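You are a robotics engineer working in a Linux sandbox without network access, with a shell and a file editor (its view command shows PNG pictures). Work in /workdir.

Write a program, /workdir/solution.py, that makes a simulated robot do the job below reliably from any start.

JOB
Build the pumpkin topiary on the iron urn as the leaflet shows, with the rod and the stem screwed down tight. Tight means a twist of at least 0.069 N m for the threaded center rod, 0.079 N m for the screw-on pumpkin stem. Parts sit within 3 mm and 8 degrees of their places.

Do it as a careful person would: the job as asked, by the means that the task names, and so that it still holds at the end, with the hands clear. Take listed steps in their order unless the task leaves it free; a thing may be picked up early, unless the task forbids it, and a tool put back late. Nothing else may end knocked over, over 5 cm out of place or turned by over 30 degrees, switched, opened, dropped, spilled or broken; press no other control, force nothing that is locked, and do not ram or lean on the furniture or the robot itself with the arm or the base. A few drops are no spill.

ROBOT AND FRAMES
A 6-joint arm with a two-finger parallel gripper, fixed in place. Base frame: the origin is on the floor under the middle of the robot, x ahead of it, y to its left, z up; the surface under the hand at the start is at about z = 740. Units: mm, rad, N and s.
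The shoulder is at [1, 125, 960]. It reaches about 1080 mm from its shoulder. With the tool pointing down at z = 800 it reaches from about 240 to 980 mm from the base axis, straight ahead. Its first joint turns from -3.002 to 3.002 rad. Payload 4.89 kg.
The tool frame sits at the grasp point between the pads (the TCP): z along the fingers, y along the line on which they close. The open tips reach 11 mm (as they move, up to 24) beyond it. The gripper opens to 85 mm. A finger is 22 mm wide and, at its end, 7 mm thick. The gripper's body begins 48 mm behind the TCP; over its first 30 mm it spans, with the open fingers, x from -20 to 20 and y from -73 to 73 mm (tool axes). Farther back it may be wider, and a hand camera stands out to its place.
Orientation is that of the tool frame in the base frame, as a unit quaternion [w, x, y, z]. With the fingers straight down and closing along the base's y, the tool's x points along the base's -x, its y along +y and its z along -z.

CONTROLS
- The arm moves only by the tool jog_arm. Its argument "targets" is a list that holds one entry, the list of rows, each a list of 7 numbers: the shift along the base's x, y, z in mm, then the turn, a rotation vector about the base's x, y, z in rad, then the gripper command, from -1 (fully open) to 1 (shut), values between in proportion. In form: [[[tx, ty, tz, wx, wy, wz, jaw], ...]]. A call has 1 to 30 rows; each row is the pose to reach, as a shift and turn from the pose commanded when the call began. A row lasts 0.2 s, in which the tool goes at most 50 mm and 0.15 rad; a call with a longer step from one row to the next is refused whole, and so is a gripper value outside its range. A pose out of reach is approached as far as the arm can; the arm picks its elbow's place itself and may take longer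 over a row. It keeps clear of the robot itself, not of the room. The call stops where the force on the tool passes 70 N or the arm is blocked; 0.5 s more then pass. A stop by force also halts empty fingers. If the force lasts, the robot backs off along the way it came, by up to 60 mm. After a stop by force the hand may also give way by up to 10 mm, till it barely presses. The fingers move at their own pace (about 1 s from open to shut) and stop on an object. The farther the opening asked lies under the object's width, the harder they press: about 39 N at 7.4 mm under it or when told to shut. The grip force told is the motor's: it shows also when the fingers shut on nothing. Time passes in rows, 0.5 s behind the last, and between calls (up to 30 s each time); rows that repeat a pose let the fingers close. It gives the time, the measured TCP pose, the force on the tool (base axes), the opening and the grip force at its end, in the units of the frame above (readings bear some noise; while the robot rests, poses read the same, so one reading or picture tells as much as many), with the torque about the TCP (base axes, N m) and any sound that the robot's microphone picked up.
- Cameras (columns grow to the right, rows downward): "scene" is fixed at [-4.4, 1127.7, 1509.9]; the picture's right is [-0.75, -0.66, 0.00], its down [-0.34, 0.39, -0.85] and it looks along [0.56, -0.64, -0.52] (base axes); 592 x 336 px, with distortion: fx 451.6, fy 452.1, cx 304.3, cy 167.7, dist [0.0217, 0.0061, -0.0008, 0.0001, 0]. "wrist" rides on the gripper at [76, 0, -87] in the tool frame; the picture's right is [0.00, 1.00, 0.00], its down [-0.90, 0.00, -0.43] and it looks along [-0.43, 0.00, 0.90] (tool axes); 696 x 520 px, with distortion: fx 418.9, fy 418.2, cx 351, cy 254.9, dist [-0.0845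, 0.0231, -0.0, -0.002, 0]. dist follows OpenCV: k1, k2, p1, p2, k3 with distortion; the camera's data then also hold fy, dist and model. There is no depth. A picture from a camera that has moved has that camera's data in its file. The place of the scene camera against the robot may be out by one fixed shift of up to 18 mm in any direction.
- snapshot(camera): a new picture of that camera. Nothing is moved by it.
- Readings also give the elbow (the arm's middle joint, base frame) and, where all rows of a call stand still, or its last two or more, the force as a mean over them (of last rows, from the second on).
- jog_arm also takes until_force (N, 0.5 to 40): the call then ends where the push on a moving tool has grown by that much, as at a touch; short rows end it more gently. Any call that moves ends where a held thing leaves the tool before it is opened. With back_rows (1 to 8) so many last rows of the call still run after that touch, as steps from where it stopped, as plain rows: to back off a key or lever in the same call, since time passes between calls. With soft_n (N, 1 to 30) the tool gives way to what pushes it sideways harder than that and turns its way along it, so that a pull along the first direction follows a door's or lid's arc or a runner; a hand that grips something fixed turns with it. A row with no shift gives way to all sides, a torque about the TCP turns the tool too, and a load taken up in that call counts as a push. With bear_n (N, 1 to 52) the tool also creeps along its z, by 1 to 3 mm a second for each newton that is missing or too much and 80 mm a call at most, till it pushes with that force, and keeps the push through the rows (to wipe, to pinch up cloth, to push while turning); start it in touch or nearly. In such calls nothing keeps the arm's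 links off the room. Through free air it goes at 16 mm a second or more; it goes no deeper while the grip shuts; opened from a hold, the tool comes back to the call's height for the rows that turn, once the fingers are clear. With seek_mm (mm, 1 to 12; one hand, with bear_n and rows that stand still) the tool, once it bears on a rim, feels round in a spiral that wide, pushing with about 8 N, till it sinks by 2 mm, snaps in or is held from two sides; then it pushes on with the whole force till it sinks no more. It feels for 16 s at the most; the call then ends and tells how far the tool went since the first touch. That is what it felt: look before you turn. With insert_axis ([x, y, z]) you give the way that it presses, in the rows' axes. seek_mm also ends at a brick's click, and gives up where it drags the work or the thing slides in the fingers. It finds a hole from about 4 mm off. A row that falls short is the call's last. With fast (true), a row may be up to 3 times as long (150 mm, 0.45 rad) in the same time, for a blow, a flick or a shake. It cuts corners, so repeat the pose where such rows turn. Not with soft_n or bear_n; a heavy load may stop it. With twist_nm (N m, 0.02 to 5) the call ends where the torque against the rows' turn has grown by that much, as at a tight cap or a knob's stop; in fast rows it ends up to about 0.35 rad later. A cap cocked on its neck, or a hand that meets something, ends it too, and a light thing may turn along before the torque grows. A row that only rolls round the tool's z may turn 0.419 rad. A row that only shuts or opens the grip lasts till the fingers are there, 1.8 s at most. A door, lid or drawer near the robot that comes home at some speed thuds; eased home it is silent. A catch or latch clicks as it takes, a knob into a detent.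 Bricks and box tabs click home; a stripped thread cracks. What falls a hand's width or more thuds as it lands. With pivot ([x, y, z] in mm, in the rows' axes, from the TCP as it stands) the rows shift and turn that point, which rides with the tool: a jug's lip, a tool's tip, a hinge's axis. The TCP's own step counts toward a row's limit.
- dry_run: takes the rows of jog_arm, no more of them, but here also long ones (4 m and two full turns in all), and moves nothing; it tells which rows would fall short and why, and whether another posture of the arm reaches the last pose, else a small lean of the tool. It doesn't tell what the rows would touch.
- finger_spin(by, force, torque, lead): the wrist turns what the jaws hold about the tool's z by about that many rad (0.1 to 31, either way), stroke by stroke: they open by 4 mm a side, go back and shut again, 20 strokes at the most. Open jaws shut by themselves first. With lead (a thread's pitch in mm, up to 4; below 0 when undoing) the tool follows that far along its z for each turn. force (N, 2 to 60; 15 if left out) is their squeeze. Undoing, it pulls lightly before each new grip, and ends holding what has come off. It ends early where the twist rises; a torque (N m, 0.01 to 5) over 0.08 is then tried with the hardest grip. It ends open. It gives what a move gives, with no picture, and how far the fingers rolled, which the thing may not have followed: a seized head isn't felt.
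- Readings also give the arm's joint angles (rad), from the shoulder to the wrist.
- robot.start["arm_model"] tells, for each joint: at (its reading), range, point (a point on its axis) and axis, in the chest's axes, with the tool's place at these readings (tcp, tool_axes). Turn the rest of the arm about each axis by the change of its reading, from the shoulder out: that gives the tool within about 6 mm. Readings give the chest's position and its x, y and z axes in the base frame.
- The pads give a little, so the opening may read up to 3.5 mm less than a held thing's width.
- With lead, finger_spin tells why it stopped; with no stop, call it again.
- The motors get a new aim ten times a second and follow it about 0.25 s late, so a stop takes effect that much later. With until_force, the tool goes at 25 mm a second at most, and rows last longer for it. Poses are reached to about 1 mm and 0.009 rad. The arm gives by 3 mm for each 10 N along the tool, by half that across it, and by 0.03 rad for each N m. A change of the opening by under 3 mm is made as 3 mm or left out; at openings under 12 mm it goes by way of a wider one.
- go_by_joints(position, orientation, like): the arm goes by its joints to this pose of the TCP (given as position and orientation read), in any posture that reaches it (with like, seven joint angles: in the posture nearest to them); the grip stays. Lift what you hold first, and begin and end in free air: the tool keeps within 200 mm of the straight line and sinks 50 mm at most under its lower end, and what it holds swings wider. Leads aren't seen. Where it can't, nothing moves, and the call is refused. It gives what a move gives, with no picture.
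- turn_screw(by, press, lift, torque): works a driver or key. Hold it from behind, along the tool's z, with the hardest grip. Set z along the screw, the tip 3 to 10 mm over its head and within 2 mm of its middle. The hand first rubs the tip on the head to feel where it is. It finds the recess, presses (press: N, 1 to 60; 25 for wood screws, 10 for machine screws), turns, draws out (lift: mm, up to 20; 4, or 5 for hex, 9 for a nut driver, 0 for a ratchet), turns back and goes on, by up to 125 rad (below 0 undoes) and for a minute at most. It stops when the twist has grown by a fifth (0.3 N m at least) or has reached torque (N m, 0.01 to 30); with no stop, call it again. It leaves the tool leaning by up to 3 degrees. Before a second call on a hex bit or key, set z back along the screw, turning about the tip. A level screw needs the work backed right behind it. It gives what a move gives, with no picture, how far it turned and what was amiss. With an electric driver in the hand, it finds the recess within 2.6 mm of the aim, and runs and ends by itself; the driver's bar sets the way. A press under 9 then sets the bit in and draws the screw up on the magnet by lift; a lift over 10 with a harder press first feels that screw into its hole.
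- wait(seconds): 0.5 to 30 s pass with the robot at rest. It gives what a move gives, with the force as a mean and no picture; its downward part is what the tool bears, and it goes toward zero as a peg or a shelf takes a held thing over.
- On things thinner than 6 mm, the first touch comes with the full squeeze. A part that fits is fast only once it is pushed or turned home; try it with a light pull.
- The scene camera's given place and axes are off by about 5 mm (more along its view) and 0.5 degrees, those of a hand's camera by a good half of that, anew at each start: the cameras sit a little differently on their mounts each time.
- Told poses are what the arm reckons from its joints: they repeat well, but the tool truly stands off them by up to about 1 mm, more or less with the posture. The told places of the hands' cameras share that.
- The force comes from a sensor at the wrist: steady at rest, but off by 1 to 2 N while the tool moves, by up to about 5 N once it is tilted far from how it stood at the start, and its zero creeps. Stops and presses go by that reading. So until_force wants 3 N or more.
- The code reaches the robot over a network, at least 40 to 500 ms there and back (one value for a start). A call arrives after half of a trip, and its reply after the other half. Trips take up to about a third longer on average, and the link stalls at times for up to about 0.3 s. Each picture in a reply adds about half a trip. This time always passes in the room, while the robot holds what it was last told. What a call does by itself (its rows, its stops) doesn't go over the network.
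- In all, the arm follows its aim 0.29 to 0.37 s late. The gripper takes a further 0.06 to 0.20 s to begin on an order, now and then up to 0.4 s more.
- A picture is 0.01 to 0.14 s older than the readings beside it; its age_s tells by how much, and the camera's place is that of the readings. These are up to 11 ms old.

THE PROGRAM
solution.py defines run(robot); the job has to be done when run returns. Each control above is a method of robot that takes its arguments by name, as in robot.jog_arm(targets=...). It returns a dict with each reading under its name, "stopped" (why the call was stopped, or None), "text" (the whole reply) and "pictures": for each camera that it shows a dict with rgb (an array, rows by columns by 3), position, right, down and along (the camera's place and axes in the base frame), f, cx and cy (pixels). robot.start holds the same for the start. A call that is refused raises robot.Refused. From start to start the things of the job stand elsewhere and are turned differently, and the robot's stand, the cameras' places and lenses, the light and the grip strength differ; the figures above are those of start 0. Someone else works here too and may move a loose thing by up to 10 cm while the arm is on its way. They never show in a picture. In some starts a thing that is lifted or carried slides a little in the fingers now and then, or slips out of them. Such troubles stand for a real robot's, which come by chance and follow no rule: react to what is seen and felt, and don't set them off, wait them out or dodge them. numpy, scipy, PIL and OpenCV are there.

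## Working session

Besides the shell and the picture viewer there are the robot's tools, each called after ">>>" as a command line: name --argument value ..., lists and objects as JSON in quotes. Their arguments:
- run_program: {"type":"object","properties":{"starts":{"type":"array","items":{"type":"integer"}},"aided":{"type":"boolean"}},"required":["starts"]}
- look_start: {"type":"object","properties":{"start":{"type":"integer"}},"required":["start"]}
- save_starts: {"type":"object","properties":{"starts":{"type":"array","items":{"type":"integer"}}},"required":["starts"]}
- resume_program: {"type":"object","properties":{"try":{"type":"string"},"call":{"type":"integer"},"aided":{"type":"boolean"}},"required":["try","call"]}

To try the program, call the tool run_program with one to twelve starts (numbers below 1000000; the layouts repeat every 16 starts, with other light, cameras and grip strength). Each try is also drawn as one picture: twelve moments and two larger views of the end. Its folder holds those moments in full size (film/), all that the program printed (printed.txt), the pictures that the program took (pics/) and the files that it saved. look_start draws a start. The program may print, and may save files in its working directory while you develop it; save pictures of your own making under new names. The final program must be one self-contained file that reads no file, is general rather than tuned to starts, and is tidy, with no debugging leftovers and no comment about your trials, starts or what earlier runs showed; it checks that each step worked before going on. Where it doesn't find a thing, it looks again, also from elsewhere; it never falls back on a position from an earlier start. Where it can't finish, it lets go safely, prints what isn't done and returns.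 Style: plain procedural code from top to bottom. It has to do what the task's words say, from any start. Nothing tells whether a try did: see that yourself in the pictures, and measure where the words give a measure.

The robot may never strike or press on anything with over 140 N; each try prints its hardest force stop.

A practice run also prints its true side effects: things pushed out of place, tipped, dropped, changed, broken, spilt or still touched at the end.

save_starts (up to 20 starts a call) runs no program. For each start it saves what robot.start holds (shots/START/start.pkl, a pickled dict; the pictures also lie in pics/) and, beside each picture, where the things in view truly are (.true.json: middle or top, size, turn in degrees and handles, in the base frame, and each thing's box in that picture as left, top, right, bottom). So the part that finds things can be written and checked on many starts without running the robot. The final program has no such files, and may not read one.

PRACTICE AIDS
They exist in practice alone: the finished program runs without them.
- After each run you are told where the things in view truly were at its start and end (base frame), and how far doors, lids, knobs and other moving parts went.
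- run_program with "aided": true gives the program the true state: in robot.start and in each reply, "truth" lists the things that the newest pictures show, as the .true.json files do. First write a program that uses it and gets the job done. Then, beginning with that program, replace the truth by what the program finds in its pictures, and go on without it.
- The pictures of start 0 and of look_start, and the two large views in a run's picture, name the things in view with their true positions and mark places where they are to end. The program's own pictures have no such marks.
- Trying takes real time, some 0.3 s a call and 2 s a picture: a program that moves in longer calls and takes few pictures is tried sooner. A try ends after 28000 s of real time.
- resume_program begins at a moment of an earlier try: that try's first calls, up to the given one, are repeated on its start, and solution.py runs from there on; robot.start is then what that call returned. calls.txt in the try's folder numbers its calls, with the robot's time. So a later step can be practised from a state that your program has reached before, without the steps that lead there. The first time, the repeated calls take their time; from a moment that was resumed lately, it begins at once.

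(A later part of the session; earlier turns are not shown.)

```bash
cd /workdir && ls && cat mk.sh && wc -l src/* && cat src/39_rod.py
```

```text
b1.py
b2.py
b3.py
cal4.pkl
cam0.py
col0.py
dev.py
dev2.py
e1.py
ed.py
kin0.py
lib0.py
mk.sh
mkx.sh
mont.py
pics
rodp.py
runs
shots
solution.py
src
src_v1
src_v2
start0
t1.py
t2.py
t3.py
t4.py
t5.py
t_cal.py
t_calls.py
t_coarse.py
t_dist.py
t_fit.py
t_mask.py
t_rod.py
t_shape.py
t_shape2.py
t_shape3.py
t_sum.py
t_tr.py
t_twist.py
v
x_aid.py
x_base.py
x_cal.py
x_drop.py
x_drop2.py
x_log.py
x_prof.py
x_stem1.py
x_stem2.py
x_tol.py
#!/bin/bash
cd /workdir; cat src/*.py > solution.py; [ "$1" = final ] || cat x_log.py >> solution.py; python3 -m pyflakes solution.py 2>/dev/null | head; python3 -c "import solution"
  108 src/00_head.py
   88 src/10_arm.py
  235 src/20_plan.py
  121 src/30_see.py
  153 src/32_fit.py
   68 src/35_room.py
  270 src/38_look.py
  105 src/39_rod.py
  320 src/50_handle.py
  288 src/60_build.py
 1756 total
# ---------------------------------------------------------------- finding the rod after a fall

def bars(view):
    """Pairs of straight edges that may be the rod's, longest first, with the rays to the ends of their middle line."""
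    edges = cv2.createLineSegmentDetector().detect(np.clip(170 + 110 * view.light, 0, 255).astype(np.uint8))[0]
    edges = np.zeros((0, 2, 2)) if edges is None else edges.reshape(-1, 2, 2)
    long = np.linalg.norm(edges[:, 1] - edges[:, 0], axis=1) > 15
    edges = edges[long & (sample(view.hidden.view(np.uint8), edges.mean(1)) < 0.5)]
    along = unit(edges[:, 1] - edges[:, 0])
    found = []
    for i, j in np.argwhere(np.triu(along @ along.T < -0.98)):
        way = unit(along[i] - along[j])
        ends = np.array([max(edges[i, 0] @ way, edges[j, 1] @ way), min(edges[i, 1] @ way, edges[j, 0] @ way)])
        sides = [edges[k, 0] + np.outer((ends - edges[k, 0] @ way) / (along[k] @ way), along[k]) for k in (i, j)]
        rays = to_rays(view, np.mean(sides, 0))
        depth = 2 * SIZE["rod"][0] * view.focus / np.linalg.norm(sides[0] - sides[1], axis=1).mean()
        middle = view.place + depth * rays.sum(0) / (rays.sum(0) @ view.axes[:, 2])
        if ends[1] - ends[0] > 12 and -90 < middle[2] - TABLE_Z < 240:
            found.append(SimpleNamespace(length=ends[1] - ends[0], place=view.place, rays=rays, middle=middle))
    return sorted(found, key=lambda bar: -bar.length)


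def bar_profile(views, points, axis, outer, inner):
    """For each point of a line, whether the views show an edge on both sides, between these radii: from -0.5 to 0.5."""
    profile = np.zeros(len(points))
    for view in views:
        across = unit(np.cross(axis, points - view.place))
        pixels = to_pixels(view, points + np.multiply.outer([[-outer, outer], [-inner, inner]], across))
        beside, within = np.stack([sample(channel, pixels, np.nan) for channel in (view.light, view.red, view.blue)], -1)
        edged = ramp(np.linalg.norm((beside - within) * [1, 2, 2], axis=-1), 0.04, 0.17).min(0)
        profile += np.nan_to_num(edged - 0.5) * (sample(view.hidden.view(np.uint8), pixels).max((0, 1)) < 0.5)
    return profile / len(views)


def rods_between(views, one, other):
    """The rod's poses, either way round, if these bars of two views both show it; each with its match."""
    normals = [unit(np.cross(*bar.rays)) for bar in (one, other)]
    way, ray = np.cross(*normals), one.rays.mean(0)
    if np.linalg.norm(way) < 0.12:
        return []
    way, point = unit(way), one.place + ray * ((other.place - one.place) @ normals[1]) / (ray @ normals[1])
    if np.linalg.norm(point - one.middle) > 90:
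        return []
    poses = []
    for axis in (way, -way):
        points = point + np.arange(-180, 181)[:, None] * axis
        shaft = np.correlate(bar_profile(views, points, axis, 8, 4.5), np.repeat([-1, 1, -1, 0], [20, 128, 20, 12]))
        stud = np.correlate(bar_profile(views, points, axis, 6, 0), np.repeat([-1, 0, 2, 0, -1], [17, 133, 10, 3, 17]))
        pose = pose_at(points[20 + np.argmax(shaft + stud)], axis)
        pose.match = (shaft + stud).max() / 111
        poses.append(pose)
    return poses


def settled(pose):
    """The rod's pose brought to rest on the table, if it is about that low: its shine blurs its height."""
    radius, length = SIZE["rod"]
    middle, axis = middle_of("rod", pose), pose.axis if abs(pose.axis[2]) > 0.13 else unit(pose.axis * [1, 1, 0])
    gap = middle[2] - abs(axis[2]) * length / 2 - radius - TABLE_Z
    return pose_at(middle - axis * length / 2 - gap * UP, axis) if gap < 12 else pose


def sight_fallen_rod(views):
    """The rod's pose, however it lies, leans or stands, as views from several sides show it; or None."""
    def is_likely(pose):
        middle = middle_of("rod", pose)
        return pose.match > 0.35 and pose.axis[2] > -STEEP and -10 < middle[2] - TABLE_Z < 160 and is_free_table(middle)

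    pairs = [pair for some, more in combinations([bars(view)[:12] for view in views], 2) for pair in product(some, more)]
    poses = [pose for pair in pairs for pose in rods_between(views, *pair) if is_likely(pose)]
    if not poses:
        return None
    best = max(poses, key=lambda pose: pose.match)
    alike = [pose for pose in poses if pose.match > best.match - 0.1 and pose.axis @ best.axis > 0.97]
    foot, axis = np.mean([pose.foot for pose in alike], 0), unit(np.sum([pose.axis for pose in alike], 0))
    if axis[2] < STEEP:
        return settled(pose_at(foot, axis))
    poses = [fit(views, "rod", pose_at(foot + shift * axis, axis), 5 * np.eye(3), 0.05 * np.eye(3), 5)
             for shift in range(-24, 33, 8)]
    return max((pose for pose in poses if pose.match > 0.55), key=lambda pose: pose.match, default=None)


def views_round(point):
    """Views of a point from three sides."""
    views, first = [], heading_of(point - state.arm.base) + state.random.uniform(0.5, 1.5)
    for heading in first + np.radians([0, 120, 240]):
        pose = viewpoint(point, 340, heading, 0.0)
        if pose is not None:
            travel(*pose)
            views.append(look())
            note_things(views[-1])
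    return views


def search_fallen_rod(near):
    """Looks for the rod in rings round this place, and measures it once more where it seems to be."""
    for spot in near + 40 * UP + [np.zeros(3), *(160 * CIRCLE[::8]), *(310 * CIRCLE[::4])]:
        pose = is_free_table(spot + 60 * UP) and sight_fallen_rod(views_round(spot))
        pose = pose and sight_fallen_rod(views_round(middle_of("rod", pose)))
        if pose:
            note("rod", pose)
            return
    raise Setback("not found: " + NAME["rod"])
```

```bash
cd /workdir && cat src/00_head.py src/10_arm.py src/20_plan.py
```

```text
"""Builds the pumpkin topiary: rod, three pumpkins with two leaf collars between them, stem.

Units are mm, rad, N and N m. A part's pose is its foot (the middle of its underside) and
its axis (from the foot to the top). A tool pose is a position p and a rotation matrix R.
"""
from itertools import combinations, product
from types import SimpleNamespace

import cv2
import numpy as np
from scipy.ndimage import gaussian_filter1d, map_coordinates
from scipy.optimize import least_squares
from scipy.sparse.csgraph import dijkstra
from scipy.spatial import ConvexHull
from scipy.spatial.transform import Rotation

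UP = np.array([0.0, 0.0, 1.0])
HEADINGS = np.radians(np.arange(0, 360, 5))
TABLE_Z = 740.0
STEEP = 0.7  # a rod whose axis rises more than this stands rather than lies
CAMERA_MOUNT = np.array([76.0, 0.0, -87.0])  # the hand camera's place in the tool frame

# Radius and height of each thing.
SIZE = {
    "urn": (46.0, 80.0), "holder": (42.0, 35.0), "rod": (6.0, 141.0), "stem": (12.5, 32.0),
    "orange": (29.0, 44.0), "green": (29.0, 9.0), "white": (25.0, 38.0),
    "red": (26.0, 9.0), "blue": (21.0, 32.0),
}
NAME = {
    "urn": "iron urn", "holder": "rod holder", "rod": "center rod", "stem": "stem",
    "orange": "orange pumpkin", "green": "green collar", "white": "white pumpkin",
    "red": "red collar", "blue": "blue pumpkin",
}
STACK = ("orange", "green", "white", "red", "blue")  # the leaflet's steps 3 to 7
COLLARS = ("green", "red")
PARTS = ("rod", *STACK, "stem")  # in the leaflet's order
# How high over the urn's foot each part's foot ends.
SEAT_HEIGHT = {"rod": 72.0, "orange": 72.0, "green": 116.0, "white": 125.0, "red": 163.0, "blue": 172.0, "stem": 204.0}

# What the program has found out and last commanded.
state = SimpleNamespace()


class Setback(Exception):
    """A step did not go as planned; it may be tried again."""


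# ---------------------------------------------------------------- geometry

def unit(v):
    return v / np.linalg.norm(v, axis=-1, keepdims=True)


def level(angle):
    """The horizontal unit vector(s) with this heading."""
    angle = np.asarray(angle, float)
    return np.stack([np.cos(angle), np.sin(angle), np.zeros_like(angle)], -1)


def dot(a, b):
    return (a * b).sum(-1)


def turn_matrix(vector):
    return Rotation.from_rotvec(vector).as_matrix()


def turn_vector(matrix):
    return Rotation.from_matrix(matrix).as_rotvec()


def lean(heading, tilt):
    """Tool rotation(s) with level jaws and the camera's side toward heading.

    The fingers point tilt off straight down, toward heading: a positive tilt puts the
    camera above the hand.
    """
    heading, tilt = np.broadcast_arrays(np.asarray(heading, float), np.asarray(tilt, float))
    ahead, c, s = level(heading), np.cos(tilt)[..., None], np.sin(tilt)[..., None]
    x, z = c * ahead + s * UP, s * ahead - c * UP
    return np.stack([x, np.cross(z, x), z], -1)


def on_table(xy, height=0.0):
    return np.array([xy[0], xy[1], TABLE_Z + height])


def heading_of(v):
    return np.arctan2(v[..., 1], v[..., 0])


def pose_at(foot, axis=UP):
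    return SimpleNamespace(foot=np.array(foot, float), axis=axis)


def middle_of(name, pose):
    return pose.foot + SIZE[name][1] / 2 * pose.axis


def is_upright(pose):
    """Whether the part stands on its foot or on its top."""
    return abs(pose.axis[2]) > 0.995


def turned_over(name, pose):
    return pose_at(pose.foot + SIZE[name][1] * pose.axis, -pose.axis)


# ---------------------------------------------------------------- the arm and the hand

JOINT_LOW = np.array([-2.9, -1.2, 0.16, 0.2, 0.45, -2.92])
JOINT_HIGH = np.array([2.9, 1.85, 2.75, 4.2, 2.6, 2.92])
FULL_OPENING = 85.2
PAD_HALF_WIDTH = 11.0


def read_arm(start):
    """The first axis' place and the link lengths, from the robot's own description."""
    model = start["arm_model"]
    point, axis = np.array(model["point"]), np.array(model["axis"])
    upper, fore = (np.linalg.norm(np.cross(point[b] - point[a], axis[1])) for a, b in ((1, 3), (3, 4)))
    return SimpleNamespace(
        base=point[0] + np.round(start["chest position"]), upper=upper, fore=fore,
        side=(point[5] - point[0]) @ axis[1], link=(point[5] - point[6]) @ axis[5],
        hand=(np.array(model["tcp"]) - point[5]) @ axis[6])


def forward(q):
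    """For joint angles q: the tool pose, the elbow, the forearm's end and the wrist's corner."""
    arm = state.arm
    swing, shoulder, elbow, pitch, yaw, roll = (q[..., i, None] for i in range(6))
    ahead = level(swing[..., 0])
    left = np.cross(UP, ahead)
    bend = shoulder + elbow
    at_elbow = arm.base + arm.upper * (np.sin(shoulder) * ahead + np.cos(shoulder) * UP)
    fore_end = at_elbow + arm.fore * (np.sin(bend) * ahead + np.cos(bend) * UP)
    link = np.cos(bend - pitch) * ahead - np.sin(bend - pitch) * UP
    corner = fore_end + arm.side * left
    z = np.cos(yaw) * left + np.sin(yaw) * np.cross(left, link)
    x = -np.cos(roll) * link - np.sin(roll) * np.cross(z, link)
    p = corner + arm.link * link + arm.hand * z
    return p, np.stack([x, np.cross(z, x), z], -1), at_elbow, fore_end, corner


def inverse(p, R):
    """Elbow-up joint angles for tool pose(s), and how far each is from a joint's limit."""
    arm = state.arm
    z = R[..., 2]
    wrist = p - arm.hand * z - arm.base
    radius = np.maximum(np.hypot(wrist[..., 0], wrist[..., 1]), arm.side)
    swing = np.arctan2(wrist[..., 1], wrist[..., 0]) - np.arcsin(arm.side / radius)
    ahead = level(swing)
    left = np.cross(UP, ahead)
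    link = unit(np.cross(z, left) + 1e-9)
    fore_end = wrist - arm.link * link
    out, up = dot(fore_end, ahead), fore_end[..., 2]
    cosine = (out ** 2 + up ** 2 - arm.upper ** 2 - arm.fore ** 2) / (2 * arm.upper * arm.fore)
    elbow = np.arccos(np.clip(cosine, -1, 1))
    shoulder = np.arctan2(out, up) - np.arctan2(arm.fore * np.sin(elbow), arm.upper + arm.fore * np.cos(elbow))
    pitch = shoulder + elbow + np.arctan2(link[..., 2], dot(link, ahead))
    yaw = np.arccos(np.clip(dot(z, left), -1, 1))
    roll = np.arctan2(-dot(R[..., 0], np.cross(z, link)), -dot(R[..., 0], link))
    q = np.stack(np.broadcast_arrays(swing, shoulder, elbow, pitch, yaw, roll), -1)
    return q, np.minimum(q - JOINT_LOW, JOINT_HIGH - q).min(-1)


def tip_reach(opening):
    """How far the fingertips reach beyond the TCP; they swing on links 57 mm long."""
    return np.sqrt(57.15 ** 2 - (opening / 2 - 5.8) ** 2) - 32.8


def hand_balls(opening):
    """The hand as balls (x, y, z, radius) in the tool frame."""
    tip, half = tip_reach(opening), opening / 2
    balls = [(0, 0, z, 40) for z in range(-135, -280, -28)]
    balls += [(0, y, -70, 22) for y in (-20, 0, 20)] + [(0, 0, -112, 40)]
    balls += [(-41, y, z, 16) for y in (-7, 7) for z in (-90, -103)]
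    balls += [(81, 0, -98, 21), (55, 0, -111, 10)]
    for side in (-1, 1):
        balls += [(x, side * (half + 4), tip - back, 4.5) for x in (-7, 7) for back in (4, 15, 26)]
        balls += [(0, side * (half + 12), tip - 42, 17), (0, side * (half * 0.6 + 31), -50, 19),
                  (0, side * (half * 0.4 + 37), -72, 19)]
    return np.array(balls, float)


def part_balls(name, foot, axis):
    """A part as balls."""
    radius, height = SIZE[name]
    if height > 2 * radius:
        steps = np.linspace(radius, height - radius, 1 + int(height / radius / 1.5))
        return np.array([[*(foot + s * axis), radius] for s in steps])
    across = unit(np.cross(axis, np.eye(3)[np.argmin(np.abs(axis))]))
    rim = turn_matrix(np.outer(np.arange(12) * np.pi / 6, axis)) @ across * (radius - height / 2)
    return np.column_stack([foot + axis * height / 2 + rim, np.full(12, height / 2)])


# ---------------------------------------------------------------- keeping clear

LEAFLET_WIDTH, LEAFLET_HEIGHT, LEAFLET_DEPTH = 420.0, 268.0, 200.0
LEAFLET_SLOPE = np.radians(64)


def posts(name):
    """The room that a thing takes up, as upright cylinders (x, y, radius, top)."""
    thing = state.things[name]
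    radius, height = SIZE[name]
    x, y, z = thing.foot
    if name == "urn":
        return [(x, y, radius, z + height - 4), (x, y, 56, z + 14)]
    if is_upright(thing):
        return [(x, y, radius + (2 if name == "rod" else 0), z + height)]
    return [(bx, by, r, bz + r) for bx, by, bz, r in part_balls(name, thing.foot, thing.axis)]


def room_round(name, pose):
    """The gap between a part and the thing nearest to it, and the way from that thing to the part."""
    balls = part_balls(name, pose.foot, pose.axis)
    others = np.array([post for other in state.things if other != name for post in posts(other)])
    gaps = np.linalg.norm(balls[:, None, :2] - others[:, :2], axis=-1) - balls[:, 3:] - others[:, 2]
    nearest = others[np.argmin(gaps.min(0))]
    return gaps.min(), unit((middle_of(name, pose) - nearest[:3]) * [1, 1, 0])


def may_lean(name, pose):
    """Whether the part has come down so near something that it may lean on it."""
    standing = name == "rod" and pose.axis[2] > STEEP
    return name in state.handled and not standing and room_round(name, pose)[0] < 10


def body_balls(q, hand):
    """Middles and radii of the balls that stand for hand, wrist and forearm."""
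    p, R, at_elbow, fore_end, corner = forward(q)
    wrist = p - state.arm.hand * R[..., 2]
    links = [corner + s * (wrist - corner) for s in (-0.2, 0.2, 0.6)]
    links += [fore_end + s * (corner - fore_end) for s in (-0.15, 0.15, 0.45, 0.75)]
    links += [fore_end + s * (at_elbow - fore_end) for s in (0.1, 0.2, 0.3, 0.42, 0.55, 0.7)]
    middles = np.concatenate([p[:, None] + hand[:, :3] @ R.transpose(0, 2, 1), np.stack(links, 1)], 1)
    return middles, np.concatenate([hand[:, 3], np.full(len(links), 46.0)])


def leaflet_gap(points):
    """The distance of points from the leaflet, a wedge on the table."""
    if state.leaflet is None:
        return np.where(np.hypot(points[..., 0], points[..., 1]) > 500, points[..., 2] - TABLE_Z - LEAFLET_HEIGHT, 999)
    middle, back = state.leaflet
    offset = points - middle
    depth, height = offset @ back, offset[..., 2]
    beside = np.abs(offset @ np.cross(UP, back)) - LEAFLET_WIDTH / 2
    face = np.max([height * np.cos(LEAFLET_SLOPE) - depth * np.sin(LEAFLET_SLOPE), -depth,
                   height - LEAFLET_HEIGHT, depth - LEAFLET_DEPTH], 0)
    return np.hypot(np.maximum(face, 0), np.maximum(beside, 0)) + np.minimum(np.maximum(face, beside), 0)


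def clearance(q, hand, skip=()):
    """For each row of joint angles, the least gap between the robot and the room.

    The things named in skip may come near the hand, though not near the arm.
    """
    middles, radii = body_balls(np.atleast_2d(q), hand)
    gaps = middles[..., 2] - TABLE_Z - radii
    if skip:  # to grip, the fingertips go down to the table
        gaps[:, :len(hand)] += np.where(hand[:, 2] > -30, 60, 0)
    gaps = np.minimum(gaps, leaflet_gap(middles) - radii - 4)
    inside = -(middles[..., :2] @ state.room[:, :2].T + state.room[:, 2]).max(-1)
    gaps = np.minimum(gaps, inside - radii - 10)
    for name in state.things:
        first = len(hand) if name in skip else 0
        for x, y, radius, top in posts(name):
            out = np.hypot(middles[:, first:, 0] - x, middles[:, first:, 1] - y) - radius
            over = middles[:, first:, 2] - top
            gap = np.hypot(np.maximum(out, 0), np.maximum(over, 0)) + np.minimum(np.maximum(out, over), 0)
            gaps[:, first:] = np.minimum(gaps[:, first:], gap - radii[first:])
    return gaps.min(1)


def present_hand():
    """The balls of the hand as it is now, with what it holds."""
    balls = hand_balls(state.reply["opening"])
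    if state.held:
        balls = np.vstack([balls, part_balls(state.held.name, state.held.foot, state.held.axis)])
    return balls


def travel_cost(a, b):
    return np.linalg.norm((b - a) * [700, 600, 400, 250, 250, 100], axis=-1)


def between(a, b, step=18.0):
    return np.linspace(a, b, 2 + int(travel_cost(a, b) / step))


def way_points(q):
    """Joint angles of poses above this one, also drawn in toward the robot and less tilted."""
    p, R = forward(q)[:2]
    inward = -unit((p - state.arm.base) * [1, 1, 0])
    upright = turn_matrix(np.cross(R[:, 2], -UP)) @ R
    places = np.array([p + rise * UP + pull * inward for rise in (0, 50, 120, 200, 280, 360) for pull in (0, 60, 160, 320)])
    found = [inverse(places, np.broadcast_to(turned, (len(places), 3, 3))) for turned in (R, upright)]
    return np.vstack([angles[slack > 0] for angles, slack in found])


def find_route(start, goal):
    """The shortest chain of way points from start to goal that keeps clear.

    Near its ends the way may be as tight as they are. If there is none, more way points are
    drawn at random and less room will do.
    """
    hand = present_hand()
    ends = np.array([start, goal])
    end_gaps = clearance(ends, hand)

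    def is_clear(a, b):
        path = between(a, b)
        needed = end_gaps - 1.5 + 0.15 * travel_cost(path[:, None], ends)
        return (clearance(path, hand) >= np.minimum(needed.min(1), margin)).all()

    nodes = np.vstack([way_points(start), way_points(goal)])
    for margin in (25, 15, 4):
        usable = np.vstack([ends, nodes[clearance(nodes, hand) > margin]])
        cost = travel_cost(usable[:, None], usable) + 20
        for _ in range(500):
            before = dijkstra(cost, indices=0, return_predecessors=True)[1]
            if before[1] < 0:
                break
            route = [1]
            while route[0]:
                route.insert(0, before[route[0]])
            blocked = next((step for step in zip(route, route[1:]) if not is_clear(*usable[list(step)])), None)
            if blocked is None:
                return usable[route]
            cost[blocked] = cost[blocked[::-1]] = np.inf
        drawn = np.repeat(ends, 40, 0) + state.random.normal(0, [0.15, 0.2, 0.3, 0.4, 0.4, 0.6], (80, 6))
        nodes = np.vstack([nodes, np.clip(drawn, JOINT_LOW, JOINT_HIGH)])
    raise Setback("no clear way for the arm")


def rate_poses(points, R, hand, skip=()):
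    """For tool rotations R, each to be taken through the poses points[0], points[1] ...:
    the least clearance (far below zero if out of reach) and a cost of the posture."""
    q, slack = inverse(np.asarray(points), np.broadcast_to(R, (len(points), *R.shape)))
    slack = slack.min(0)
    gap = np.full(len(R), -999.0)
    reached = slack > 0
    if reached.any():
        gap[reached] = np.min([clearance(stage[reached], hand, skip) for stage in q], 0)
    cost = 60 * np.maximum(0.2 - slack, 0) + 0.004 * travel_cost(joints(), q[-1])
    return gap, cost


# ---------------------------------------------------------------- moving

CARRYING_PACE = 0.6  # of the empty hand's


def joints():
    return np.array(state.reply["joint angles"])[[0, 1, 3, 4, 5, 6]]


def tool_pose():
    w, x, y, z = state.reply["orientation"]
    return np.array(state.reply["position"], float), Rotation.from_quat([x, y, z, w]).as_matrix()


def held_pose(in_hand=None):
    """The pose of the held part in the base frame."""
    in_hand = in_hand or state.held
    p, R = tool_pose()
    return pose_at(p + R @ in_hand.foot, R @ in_hand.axis)


def send(rows, **options):
    """One call of jog_arm; rows are (shift, turn) from the commanded pose."""
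    targets = [[*map(float, shift), *map(float, turn), float(state.jaw)] for shift, turn in rows]
    state.reply = state.robot.jog_arm(targets=[targets], **options)
    return state.reply["stopped"]


def follow(poses, **options):
    """Goes through the tool poses, one a row, and tells why it stopped early, if it did."""
    p, R = tool_pose()
    while poses:
        count = min(len(poses), 16)
        rows = [(to - p, turn_vector(to_R @ R.T)) for to, to_R in poses[:count]]
        p, R = poses[count - 1]
        poses = poses[count:]
        stopped = send(rows if poses else rows + rows[-1:], **options)
        if stopped:
            return stopped
        if np.linalg.norm(tool_pose()[0] - p) > 8:
            return "the arm fell short"
    return None


def line(goal, goal_R=None, step=30.0, **options):
    """Moves the tool in a straight line."""
    p, R = tool_pose()
    turn = np.zeros(3) if goal_R is None else turn_vector(goal_R @ R.T)
    count = 1 + int(max(np.linalg.norm(goal - p) / step, np.linalg.norm(turn) / 0.12))
    return follow([(p + s * (goal - p), turn_matrix(s * turn) @ R) for s in np.arange(1, count + 1) / count], **options)


def poses_along(a, b):
    """Tool poses, one a row, on the straight way between two sets of joint angles."""
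    path = between(a, b, 5.0)
    p, R = forward(path)[:2]
    steps = np.maximum(np.linalg.norm(np.diff(p, axis=0), axis=1) / 42,
                       Rotation.from_matrix(R[1:] @ R[:-1].transpose(0, 2, 1)).magnitude() / 0.13)
    done = np.concatenate([[0], np.cumsum(steps)]) / (CARRYING_PACE if state.held else 1)
    marks = np.linspace(0, done[-1], 2 + int(done[-1]))[1:]
    return list(zip(*forward(np.column_stack([np.interp(marks, done, angles) for angles in path.T]))[:2]))


def travel(goal, goal_R):
    """Moves the tool to a pose by a clear route, halting at its corners."""
    q, slack = inverse(goal, goal_R)
    if slack < -0.03:
        raise Setback("the pose is out of reach")
    route = find_route(joints(), q)
    legs = [poses_along(a, b) for a, b in zip(route, route[1:])]
    stopped = follow([pose for leg in legs for pose in leg + leg[-1:]][:-2] + [(goal, goal_R)])
    if stopped:
        raise Setback(f"stopped on the way ({stopped})")


def set_jaws(opening):
    """Drives the jaws toward an opening (0 grips with full force) and gives the opening reached."""
    state.jaw = float(np.clip(1 - 2 * opening / FULL_OPENING, -1, 1))
    send([(np.zeros(3), np.zeros(3))] * 2)
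    return state.reply["opening"]
```

```bash
cd /workdir && cat src/50_handle.py src/60_build.py
```

```text
# ---------------------------------------------------------------- gripping and carrying

# For each part: its width between the pads, how far from its foot it is held, and the least,
# best and greatest tilt of the hand when it goes onto the urn. The pumpkins and collars need
# a tilt, so that the rod passes the hand's body and camera.
GRIP = {
    "rod": (12.0, 104.0, (-50, 0, 56)), "stem": (16.5, 26.5, (-52, 50, 57)),
    "orange": (58.0, 22.0, (49, 50, 58)), "green": (58.0, 4.5, (34, 41, 58)), "white": (50.0, 19.0, (34, 41, 58)),
    "red": (52.0, 4.5, (34, 41, 58)), "blue": (42.0, 16.0, (34, 41, 58)),
}
GRIP_TILTS = np.radians([-42, -35, -28, -20, -10, 0, 10, 20, 28, 35, 41, 46, 50, 57])
JAW_ROOM = 22.0  # how much wider than a part the jaws are as they go round it
LIFT = 60.0
HOVER = 12.0  # how far a part's foot stays over the tip that it is to go onto


def grip_at(point, width, R):
    """Where the TCP goes to hold this point near the ends of the pads, clear of the table."""
    tip = tip_reach(width)
    p = point - R[..., 2] * (tip - 13)
    lowest = p[..., 2] + R[..., 2, 2] * tip - np.abs(R[..., 2, 0]) * PAD_HALF_WIDTH
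    return p + np.maximum(TABLE_Z + 1.8 - lowest, 0)[..., None] * UP


def grip_place(name, pose, R):
    width, along = GRIP[name][:2]
    return grip_at(pose.foot + along * pose.axis, width, R)


def in_tool(pose, p, R):
    return pose_at((pose.foot - p) @ R, pose.axis @ R)


def upright_tilt(axis):
    """The hand's tilt at which a part with this axis in the tool frame stands upright."""
    return np.arctan2(axis[..., 0], -axis[..., 2])


def stand_up(in_hand, R):
    """The tool rotation(s) next to R in which the held part stands upright."""
    return turn_matrix(np.cross(R @ in_hand.axis, UP)) @ R


def mounting_places(name, in_hand, R):
    """The TCP's places with the part on its seat, over the tip, and higher still."""
    tip = state.things["urn"].foot + UP * (SIZE["urn"][1] if name == "rod" else SEAT_HEIGHT["rod"] + SIZE["rod"][1])
    over = tip + HOVER * UP - R @ in_hand.foot
    return seat_of(name) - R @ in_hand.foot, over, over + 20 * UP


def free_turns(free):
    """For each heading, how far the hand can turn clockwise through free ones."""
    steps = np.cumprod([np.roll(free, k) for k in range(len(free))], 0).sum(0)
    return (steps - 1) * HEADINGS[1]


def choose_mounting(name, in_hand):
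    """The best tool rotation for putting the part on the urn when it is held this way, or None."""
    least, _, greatest = np.radians(GRIP[name][2])
    tilt = upright_tilt(in_hand.axis)
    if not least - 0.06 < tilt < greatest + 0.06:
        return None
    R = stand_up(in_hand, lean(HEADINGS, tilt))
    below = [part for part in ("urn", *PARTS) if part != "rod" or name in ("rod", "stem")]
    gap, cost = rate_poses(mounting_places(name, in_hand, R), R, hand_balls(GRIP[name][0] + 10),
                           [part for part in below if part in ("urn", name, *state.mounted)])
    free = gap > 5
    if name not in STACK:
        cost = cost - 10 * np.minimum(free_turns(free), FIRST_TURN)
    return R[np.argmax(np.where(free, np.minimum(gap, 25) - cost, -np.inf))] if free.any() else None


def jaw_headings(pose):
    """The hand's headings in which the jaws close square to the part's axis."""
    headings = heading_of(pose.axis) + HEADINGS
    return headings[np.abs(np.cross(level(headings), pose.axis)[:, 2]) < 0.045]


def choose_grip(name, pose, to_mount):
    """The best tool rotation for taking the part, or None; to_mount asks that it can be mounted so."""
    heading, tilt = (a.ravel() for a in np.meshgrid(jaw_headings(pose), GRIP_TILTS))
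    R = lean(heading, tilt)
    least, best, greatest = np.radians(GRIP[name][2])
    upright = upright_tilt(pose.axis @ R)
    usable = (least < upright) & (upright < greatest) | (not to_mount)
    if name in COLLARS or (name == "rod" and pose.axis[2] < STEEP):  # these don't show well from low down
        usable &= tilt >= 0
    R, tilt, upright = R[usable], tilt[usable], upright[usable]
    if not len(R):
        return None
    p = grip_place(name, pose, R)
    gap, cost = rate_poses([p, p + LIFT * UP], R, hand_balls(min(GRIP[name][0] + JAW_ROOM, FULL_OPENING)), [name])
    if to_mount:
        dislike = np.minimum(np.abs(upright - best), 0.5)
    else:
        dislike = 0.3 * np.abs(tilt) + 3 * (name != "rod") * np.maximum(np.abs(upright) - 0.9, 0)
    score = np.where(gap > 5, np.minimum(gap, 25) - cost - 30 * dislike, -np.inf)
    while np.isfinite(score.max()):
        i = np.argmax(score)
        if not to_mount or choose_mounting(name, in_tool(pose, p[i], R[i])) is not None:
            return R[i]
        score[np.abs(upright - upright[i]) < 0.01] = -np.inf
    return None


def can_take_in_turn(name, pose, to_mount):
    """Whether the part can be taken from this pose once the parts before it are mounted."""
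    things, mounted = state.things, state.mounted
    state.mounted = list(PARTS[:PARTS.index(name)])
    state.things = things | {part: pose_at(seat_of(part)) for part in state.mounted}
    R = choose_grip(name, pose, to_mount)
    state.things, state.mounted = things, mounted
    return R is not None


def rise(height):
    """Goes straight up, as far as the arm reaches."""
    p, R = tool_pose()
    while height > 5 and inverse(p + height * UP, R)[1] < -0.05:
        height -= 10
    return line(p + height * UP)


def holds_something():
    return state.held is not None and state.reply["opening"] > 3


def in_grip(name):
    return abs(state.reply["opening"] - GRIP[name][0]) < 5


def check_grip(name):
    if not in_grip(name):
        raise Setback(f"the {NAME[name]} is not between the pads")


def locate(name, near=None):
    """The part's pose; if that isn't known, looks for it."""
    if name not in state.things:
        if near is None:
            near = scene_hints().get(name, on_table(tool_pose()[0]))
        if name == "rod" and name in state.handled:
            search_fallen_rod(near)
        else:
            search([name], near)
    return state.things[name]


def sight_again(name):
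    """The part's pose in a new picture; if it has gone, looks for it and gives None."""
    known = state.things[name]
    view = look()
    note_things(view)
    pose = sight(view, name)
    if pose is None:
        del state.things[name]
        locate(name, on_table(middle_of(name, known)))
        return None
    if name in MOUTH and pose.axis @ known.axis < -0.5:  # a pumpkin's ends are alike
        pose = turned_over(name, pose)
    if name in COLLARS and name in state.handled and is_overturned(view, name, pose):
        pose = turned_over(name, pose)
    note(name, pose)
    return pose


def note_held(name, pose):
    """Notes that the jaws have shut on the part, which centres it between them."""
    taken = in_tool(pose, *tool_pose())
    taken = pose_at(taken.foot * [1, 0, 1], unit(taken.axis * [1, 0, 1]))
    state.held = SimpleNamespace(name=name, foot=taken.foot, axis=taken.axis, taken=taken, setbacks=0)
    state.handled.add(name)
    del state.things[name]


def take(name, R):
    """Grips the part with this tool rotation and lifts it; False if it wasn't where it had been seen."""
    planned = state.things[name]
    set_jaws(GRIP[name][0] + JAW_ROOM)
    travel(grip_place(name, planned, R) + LIFT * UP, R)
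    pose = sight_again(name)
    if pose is None or np.linalg.norm(pose.foot - planned.foot) > 6 or pose.axis @ planned.axis < 0.98:
        return False
    R = turn_matrix(UP * np.cross(planned.axis, pose.axis)[2]) @ R
    p = grip_place(name, pose, R)
    line(p + (LIFT - 8) * UP, R)
    if line(p, R, step=5, until_force=6):
        del state.things[name]
        raise Setback(f"the hand met something on its way down to the {NAME[name]}")
    set_jaws(0)
    check_grip(name)
    note_held(name, pose)
    if rise(LIFT):
        raise Setback(f"the {NAME[name]} did not come up")
    return True


def check_hold(view):
    """Measures how the part sits in the fingers now, and tells how far its foot has shifted."""
    held = state.held
    check_grip(held.name)
    p, R = tool_pose()
    shifts, turns = np.diag([3.0, 0.7, 3.0]) @ R.T, np.diag([0.015, 0.04, 0.015]) @ R.T
    pose = max((fit([view], held.name, held_pose(held.taken), shifts, turns, reach) for reach in (5, 14)),
               key=lambda pose: pose.match)
    if pose.match < 0.55:
        raise Setback(f"the {NAME[held.name]} sits askew in the fingers")
    now = in_tool(pose, p, R)
    shift = np.linalg.norm(now.foot - held.foot)
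    held.foot, held.axis = now.foot, now.axis
    return shift


def free_spots(name, near):
    """Places on the table with room round them, nearest first."""
    spots = GRID[::9, ::9].reshape(-1, 3)
    edges = state.table_edges
    radius = np.linalg.norm(spots[:, :2] - state.arm.base[:2], axis=1)
    room = np.minimum(-(spots[:, :2] @ edges[:, :2].T + edges[:, 2]).max(1) - 30, leaflet_gap(spots) - 30)
    for other in state.things:
        for x, y, post_radius, _ in posts(other):
            room = np.minimum(room, np.hypot(spots[:, 0] - x, spots[:, 1] - y) - post_radius)
    spots = spots[(room > max(SIZE[name][0], SIZE[name][1] / 2) + 45) & (radius > 380) & (radius < 800)]
    return spots[np.argsort(np.linalg.norm(spots - near, axis=1))]


def release():
    set_jaws(state.reply["opening"] + 16)
    state.held = None


def put_down():
    """Sets the held part on open table: the rod on its side, the others as upright as the hand can tilt."""
    held, name = state.held, state.held.name
    hand, part = hand_balls(state.reply["opening"] + 16), part_balls(name, held.foot, held.axis)
    wanted = upright_tilt(held.axis)
    if name == "rod":
        wanted -= np.copysign(np.pi / 2, wanted)
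    tilts = np.linspace(np.clip(wanted, -1.0, 1.0), 0, 30)
    part_low, hand_low = ((balls[:, :3] @ lean(0, tilts)[:, 2].T - balls[:, 3:]).min(0) for balls in (part, hand[hand[:, 2] < -30]))
    first = np.argmax(hand_low > part_low + 9)
    R = lean(HEADINGS[::3], tilts[first])
    middles = R @ middle_of(name, held)
    spots = free_spots(name, on_table(tool_pose()[0]))
    for choosy, spot in [(True, spot) for spot in spots[:40]] + [(False, spot) for spot in spots]:
        poses = [lying_pose(name, spot, heading) if name == "rod" else pose_at(spot) for heading in heading_of(R @ held.axis)]
        p = spot - middles * [1, 1, 0] - part_low[first] * UP
        gap, cost = rate_poses([p, p + LIFT * UP], R, hand, [name])
        options = [i for i in np.argsort(cost - np.minimum(gap, 25)) if gap[i] > 8][:8 if name == "rod" else 1]
        best = next((i for i in options if not choosy or can_take_in_turn(name, poses[i], True)), None)
        if best is not None:
            break
    else:
        raise Setback(f"no room to put the {NAME[name]} down")
    travel(p[best] + LIFT * UP, R[best])
    if not line(p[best] + 14 * UP, R[best], step=5, until_force=5):
        line(p[best] - 8 * UP, R[best], step=1.5, until_force=3.5)
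    release()
    if name != "rod":  # which may roll
        note(name, poses[best])
    rise(LIFT)


def pull_clear(name):
    """Takes a part that lies against something wherever the fingers find room, and sets it down in the open."""
    above = viewpoint(middle_of(name, state.things[name]), 280)
    if above is None:
        raise Setback(f"the {NAME[name]} is out of reach")
    set_jaws(FULL_OPENING)
    travel(*above)
    pose = sight_again(name)
    if pose is None:
        return
    middle, away = middle_of(name, pose), room_round(name, pose)[1]
    if name == "rod":
        width, headings, offsets = GRIP[name][0], jaw_headings(pose), np.arange(-56, 46, 20)
    else:
        width, headings, offsets = max(2 * SIZE[name][0], SIZE[name][1]), HEADINGS, [0]
    heading, tilt, offset = (a.ravel() for a in np.meshgrid(headings, GRIP_TILTS, offsets))
    R = lean(heading, tilt)
    p = grip_at(middle + offset[:, None] * pose.axis, width, R)
    gap, cost = rate_poses([p, p + LIFT * UP], R, hand_balls(width + 18), [name])
    best = np.argmax(np.minimum(gap, 15) - 0.3 * cost - 6 * np.abs(tilt) - 0.08 * np.abs(offset) + state.random.normal(0, 1, len(R)))
    if gap[best] < -8:
        raise Setback(f"the {NAME[name]} is out of reach")
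    p, R = p[best], R[best]
    set_jaws(width + 18)
    travel(p + LIFT * UP, R)
    line(p, R, step=3, until_force=4)
    if tool_pose()[0][2] > p[2] + 18 or set_jaws(0) < 5:
        raise Setback(f"the fingers did not get round the {NAME[name]}")
    note_held(name, pose if name == "rod" else pose_at(on_table(middle)))
    line(tool_pose()[0] + 14 * away + 8 * UP, step=3, until_force=5)
    if rise(LIFT):
        raise Setback(f"the {NAME[name]} did not come up")
    put_down()


def shift_part(name):
    """Takes the part in any grip and sets it down in a handier place."""
    pose = state.things[name]
    R = None if may_lean(name, pose) else choose_grip(name, pose, False)
    if R is None:
        pull_clear(name)
    elif take(name, R):
        put_down()


def fetch(name):
    """Takes the part in a grip in which it can be mounted."""
    for _ in range(8):
        pose = locate(name)
        R = None if may_lean(name, pose) else choose_grip(name, pose, True)
        if R is None:
            shift_part(name)
        elif take(name, R):
            return
    raise Setback(f"the {NAME[name]} could not be taken")


# ---------------------------------------------------------------- building

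TIGHT = {"rod": 0.069, "stem": 0.079}
SPARE_TWIST = 0.045  # aimed for on top of that
FREE_TWIST = 0.04  # a thread that still runs takes less
CREEP_STEP = 0.04
THREAD_LENGTH, PITCH = 6.0, 1.0
FIRST_TURN = 0.9  # made in the grip in which the part was set on its thread


def carry_over(name):
    """Carries the held part to just over the tip that it goes onto; gives the tool's rotation."""
    def mounting():
        R = choose_mounting(name, state.held)
        if R is None:
            raise Setback(f"the {NAME[name]} can't be mounted in this grip")
        return R

    tilt = np.clip(upright_tilt(state.held.axis), -0.3, 0.55)
    check_hold(look_at_urn(heading_of(np.cross(mounting()[:, 1], -UP)), tilt))
    R = mounting()
    travel(mounting_places(name, state.held, R)[2], R)
    for count in range(4):
        shift = check_hold(look())
        R = stand_up(state.held, R)
        if line(mounting_places(name, state.held, R)[1], R, step=4, until_force=6):
            raise Setback("the hand met something over the urn")
        if shift < 1.2:
            break
    return R


def sink_to(z, R, step, spread):
    """Lowers the tool, going on from where it has been pushed aside; where it sticks, feels round that far."""
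    stuck_at, offsets = None, []
    for _ in range(30):
        p = tool_pose()[0]
        if p[2] < z + 2 or not line(p + (z - p[2]) * UP, R, step=step, until_force=5):
            return True
        check_grip(state.held.name)
        if stuck_at is None or tool_pose()[0][2] < stuck_at[2] - 2:
            stuck_at = tool_pose()[0]
            push = heading_of(state.reply["contact_force"] - state.held.free_force)
            offsets = [np.zeros(3), *(spread * level(push + np.radians([0, 60, -60, 120, -120, 180])))]
        if not offsets:
            break
        offset = offsets.pop(0)
        if offset.any():
            line(stuck_at + offset + 3 * UP, R, step=1, until_force=5)
    return False


def note_mounted(name):
    state.mounted.append(name)
    state.turned = 0.0
    note(name, pose_at(seat_of(name)))


def note_if_on_rod(view, name):
    """Notes the part as mounted if the view from above shows its colour all round the rod."""
    radius, height = SIZE[name]
    ring = seat_of(name) + height * UP + np.linspace(12, 0.75 * radius, 4)[:, None, None] * CIRCLE
    if np.mean(sample(likeness(view, name), to_pixels(view, ring)) > 0.5) > 0.6:
        note_mounted(name)


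def thread_on(name):
    """Lowers a pumpkin or collar down the rod onto its seat."""
    R = carry_over(name)
    seat, over, above = mounting_places(name, state.held, R)
    state.held.free_force = np.array(state.reply["contact_force"])
    if not (sink_to(over[2] - HOVER - 20, R, 2.5, 2.0) and sink_to(seat[2] + 9, R, 5, 0.7)
            and line(tool_pose()[0] - 17 * UP, R, step=1.5, until_force=4)):
        line(tool_pose()[0] * [1, 1, 0] + above[2] * UP, R, step=5, until_force=8)
        raise Setback(f"the {NAME[name]} did not go down the rod onto its seat")
    release()
    line(above, R)
    view = look()
    note_if_on_rod(view, name)
    if name not in state.mounted:
        raise Setback(f"the {NAME[name]} is not on the rod")
    find_urn(view)


def arc(axis, angle, pitch=0.0, step=0.135):
    """Tool poses for a clockwise turn about an upright axis, from where the tool is."""
    p, R = tool_pose()
    angles = np.linspace(0, angle, 2 + int(abs(angle) / step))[1:]
    return [(axis + turn @ (p - axis) - pitch * a / (2 * np.pi) * UP, turn @ R)
            for a, turn in zip(angles, turn_matrix(np.outer(-angles, UP)))]


def set_on_thread(name):
    """Sets the rod or the stem on its stud, proves the hold by a light pull and starts the thread."""
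    R = carry_over(name)
    over = mounting_places(name, state.held, R)[1]
    for offset in (*np.zeros((2, 3)), *(2.8 * level(heading_of(R[:, 0]) + np.radians([0, 180, 60, 240, 120, 300])))):
        line(over + offset - (HOVER - 4) * UP, R, step=2, until_force=5)
        line(over + offset - (HOVER + 9) * UP, R, step=1, until_force=4)
        line(tool_pose()[0] - 4 * UP, R, step=0.7, until_force=5)
        pulled = line(tool_pose()[0] + 5 * UP, R, step=0.7, until_force=4)
        check_grip(name)
        if pulled:
            break
    else:
        line(over, R)
        raise Setback(f"the {NAME[name]} did not take the thread")
    poses = arc(held_pose().foot, FIRST_TURN, PITCH)
    q, slack = inverse(*map(np.array, zip(*poses)))
    free = (slack > 0) & (clearance(q, hand_balls(GRIP[name][0]), ["urn", *state.mounted]) > 5)
    follow(poses[:np.cumprod(free).sum()])
    release()
    note_mounted(name)
    state.turned = FIRST_TURN
    rise(55)


def choose_stroke(name, pose):
    """The heading and tilt in which to grip the part, and how far the hand can turn from there."""
    options = []
    for tilt in np.radians([0, -6, -12, -20, -30, 12, 30]):
        R = lean(HEADINGS, tilt)
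        p, hand = grip_place(name, pose, R), hand_balls(GRIP[name][0] + 16)
        free = rate_poses([p, p - THREAD_LENGTH * UP], R, hand, ["urn", *state.mounted])[0] > 5
        turns = free_turns(free) * (rate_poses([p + 45 * UP], R, hand, ["urn", *state.mounted])[0] > 5)
        options.append((turns.max() - 4 * abs(tilt), HEADINGS[np.argmax(turns)], tilt, turns.max()))
    _, heading, tilt, sweep = max(options)
    if sweep < 0.5:
        raise Setback(f"no room to turn the {NAME[name]}")
    return heading, tilt, sweep


def twist():
    return state.reply["ft_torque"][2]


def creep(name, axis, room, at_rest):
    """Turns on in small steps while there is a twist and it is short of the aim; gives the twist."""
    twists = [0.0] * 3
    for count in range(int(min(room, 0.9) / CREEP_STEP)):
        (to, _), = arc(axis, CREEP_STEP)
        send([(to - tool_pose()[0], -CREEP_STEP * UP)])
        twists.append(twist() - at_rest)
        recent = np.mean(twists[-3:])
        if recent > TIGHT[name] + SPARE_TWIST or (count > 2 and recent < FREE_TWIST):
            break
    return np.mean(twists[-3:])


def screw_tight(name):
    """Screws the part down in strokes until its twist is well over what counts as tight."""
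    width = GRIP[name][0] + 16
    set_jaws(width)
    for _ in range(3):
        raised = pose_at(seat_of(name) + (THREAD_LENGTH - PITCH * state.turned / (2 * np.pi)) * UP)
        heading, tilt, sweep = choose_stroke(name, raised)
        R = lean(heading, tilt)
        travel(grip_place(name, raised, R) + 45 * UP, R)
        if find_urn(look()) < 6:
            break
    axis = seat_of(name)

    def stroke_pose(angle):
        left = np.clip(THREAD_LENGTH - PITCH * state.turned / (2 * np.pi), 0, None)
        R = lean(heading - angle, tilt)
        return grip_place(name, pose_at(axis + left * UP), R), R

    def turn_to(angle, step, **options):
        angles = np.linspace(turn_made(), angle, 2 + int(abs(angle - turn_made()) / step))[1:]
        return follow([stroke_pose(a) for a in angles], **options)

    def turn_made():
        return (heading - heading_of(np.cross(tool_pose()[1][:, 1], -UP)) + 0.2) % (2 * np.pi) - 0.2

    if line(*stroke_pose(0), step=5, until_force=6):
        raise Setback(f"the hand met something on its way down to the {NAME[name]}")
    snug, twists, full_turn = False, [], 2 * np.pi * THREAD_LENGTH / PITCH
    while state.turned < 2 * full_turn and len(twists) < 4 and max(twists, default=0) < TIGHT[name] + SPARE_TWIST:
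        if turn_made() > sweep - 0.45:
            turn_to(0, 0.135)
        at_rest, begun = twist(), turn_made()
        set_jaws(0)
        check_grip(name)
        if snug:
            reached = creep(name, axis, sweep - begun, at_rest)
            snug = reached > FREE_TWIST
            twists = twists + [reached] if snug else []
        else:
            near_end = state.turned + sweep - begun > full_turn - 1.5
            snug = bool(turn_to(sweep, 0.09 if near_end else 0.135, twist_nm=0.06))
        state.turned += turn_made() - begun
        set_jaws(width)
    rise(60)
    if max(twists, default=0) < TIGHT[name] + SPARE_TWIST / 3:
        raise Setback(f"the {NAME[name]} does not get tight")
    if state.turned < 0.6 * full_turn:
        raise Setback(f"the {NAME[name]} jams before it is down")


def look_for_lost(name):
    """A part that has slipped over the urn may have come down in its place."""
    if name in STACK:
        note_if_on_rod(look_at_urn(tilt=np.radians(9)), name)
    elif name == "rod" and np.linalg.norm(locate(name).foot - seat_of(name)) < 4:
        note_mounted(name)


def mount(name):
    if name not in state.things and not state.held:
        look_for_lost(name)
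    if name not in state.mounted:
        if not state.held:
            fetch(name)
        if name in STACK:
            thread_on(name)
        else:
            set_on_thread(name)
    if name not in STACK:
        screw_tight(name)


def clear_the_way(name):
    """Moves the part now, should it be out of reach once the parts before it are mounted."""
    for _ in range(3):
        if can_take_in_turn(name, locate(name), False) or choose_grip(name, state.things[name], False) is None:
            return
        shift_part(name)


def recover():
    """After a setback: draws back, and sets down what has slid in the grip or failed in it before."""
    state.reply = state.robot.wait(seconds=1.5)
    if holds_something():
        rise(30)
    if holds_something():
        state.held.setbacks += 1
        if not in_grip(state.held.name) or state.held.setbacks > (3 if state.held.name == "rod" else 1):
            put_down()
    else:
        release()
        rise(LIFT)


def attempt(step, *arguments):
    """Does a step and tells whether it worked."""
    try:
        step(*arguments)
    except (Setback, state.robot.Refused) as setback:
        print(f"setback: {setback}")
        return False
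    return True


def persist(step, *arguments):
    """Does a step, tries it again after setbacks, and tells whether it worked in the end."""
    for _ in range(10):
        if attempt(step, *arguments):
            return True
        attempt(recover)
    return False


def begin(robot):
    picture = robot.start["pictures"]["wrist"]
    state.robot, state.reply, state.arm = robot, robot.start, read_arm(robot.start)
    state.jaw, state.held, state.leaflet, state.tint = -1.0, None, None, None
    state.things, state.mounted, state.handled = {}, [], set()
    state.random = np.random.default_rng(0)
    middles, radii = body_balls(joints()[None], present_hand())
    state.start_room = np.vstack([200 * CIRCLE, *(middles[0] + np.multiply.outer(CIRCLE[::6], radii + 20).swapaxes(1, 2))])[:, :2]
    state.table_map, state.paper_map = np.zeros((2, *GRID.shape[:2]), bool)
    view = make_view(picture)
    state.mount = np.concatenate([(view.place - tool_pose()[0]) @ view.axes, np.zeros(3)])


def run(robot):
    begin(robot)
    to_do = list(PARTS)
    if persist(survey) and persist(calibrate):
        for name in PARTS[1:]:
            persist(clear_the_way, name)
        while to_do and persist(mount, to_do[0]):
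            to_do.pop(0)
    if state.held:
        attempt(put_down)
    rise(100)
    if to_do:
        print("not done:", ", ".join(NAME[name] for name in to_do))
```

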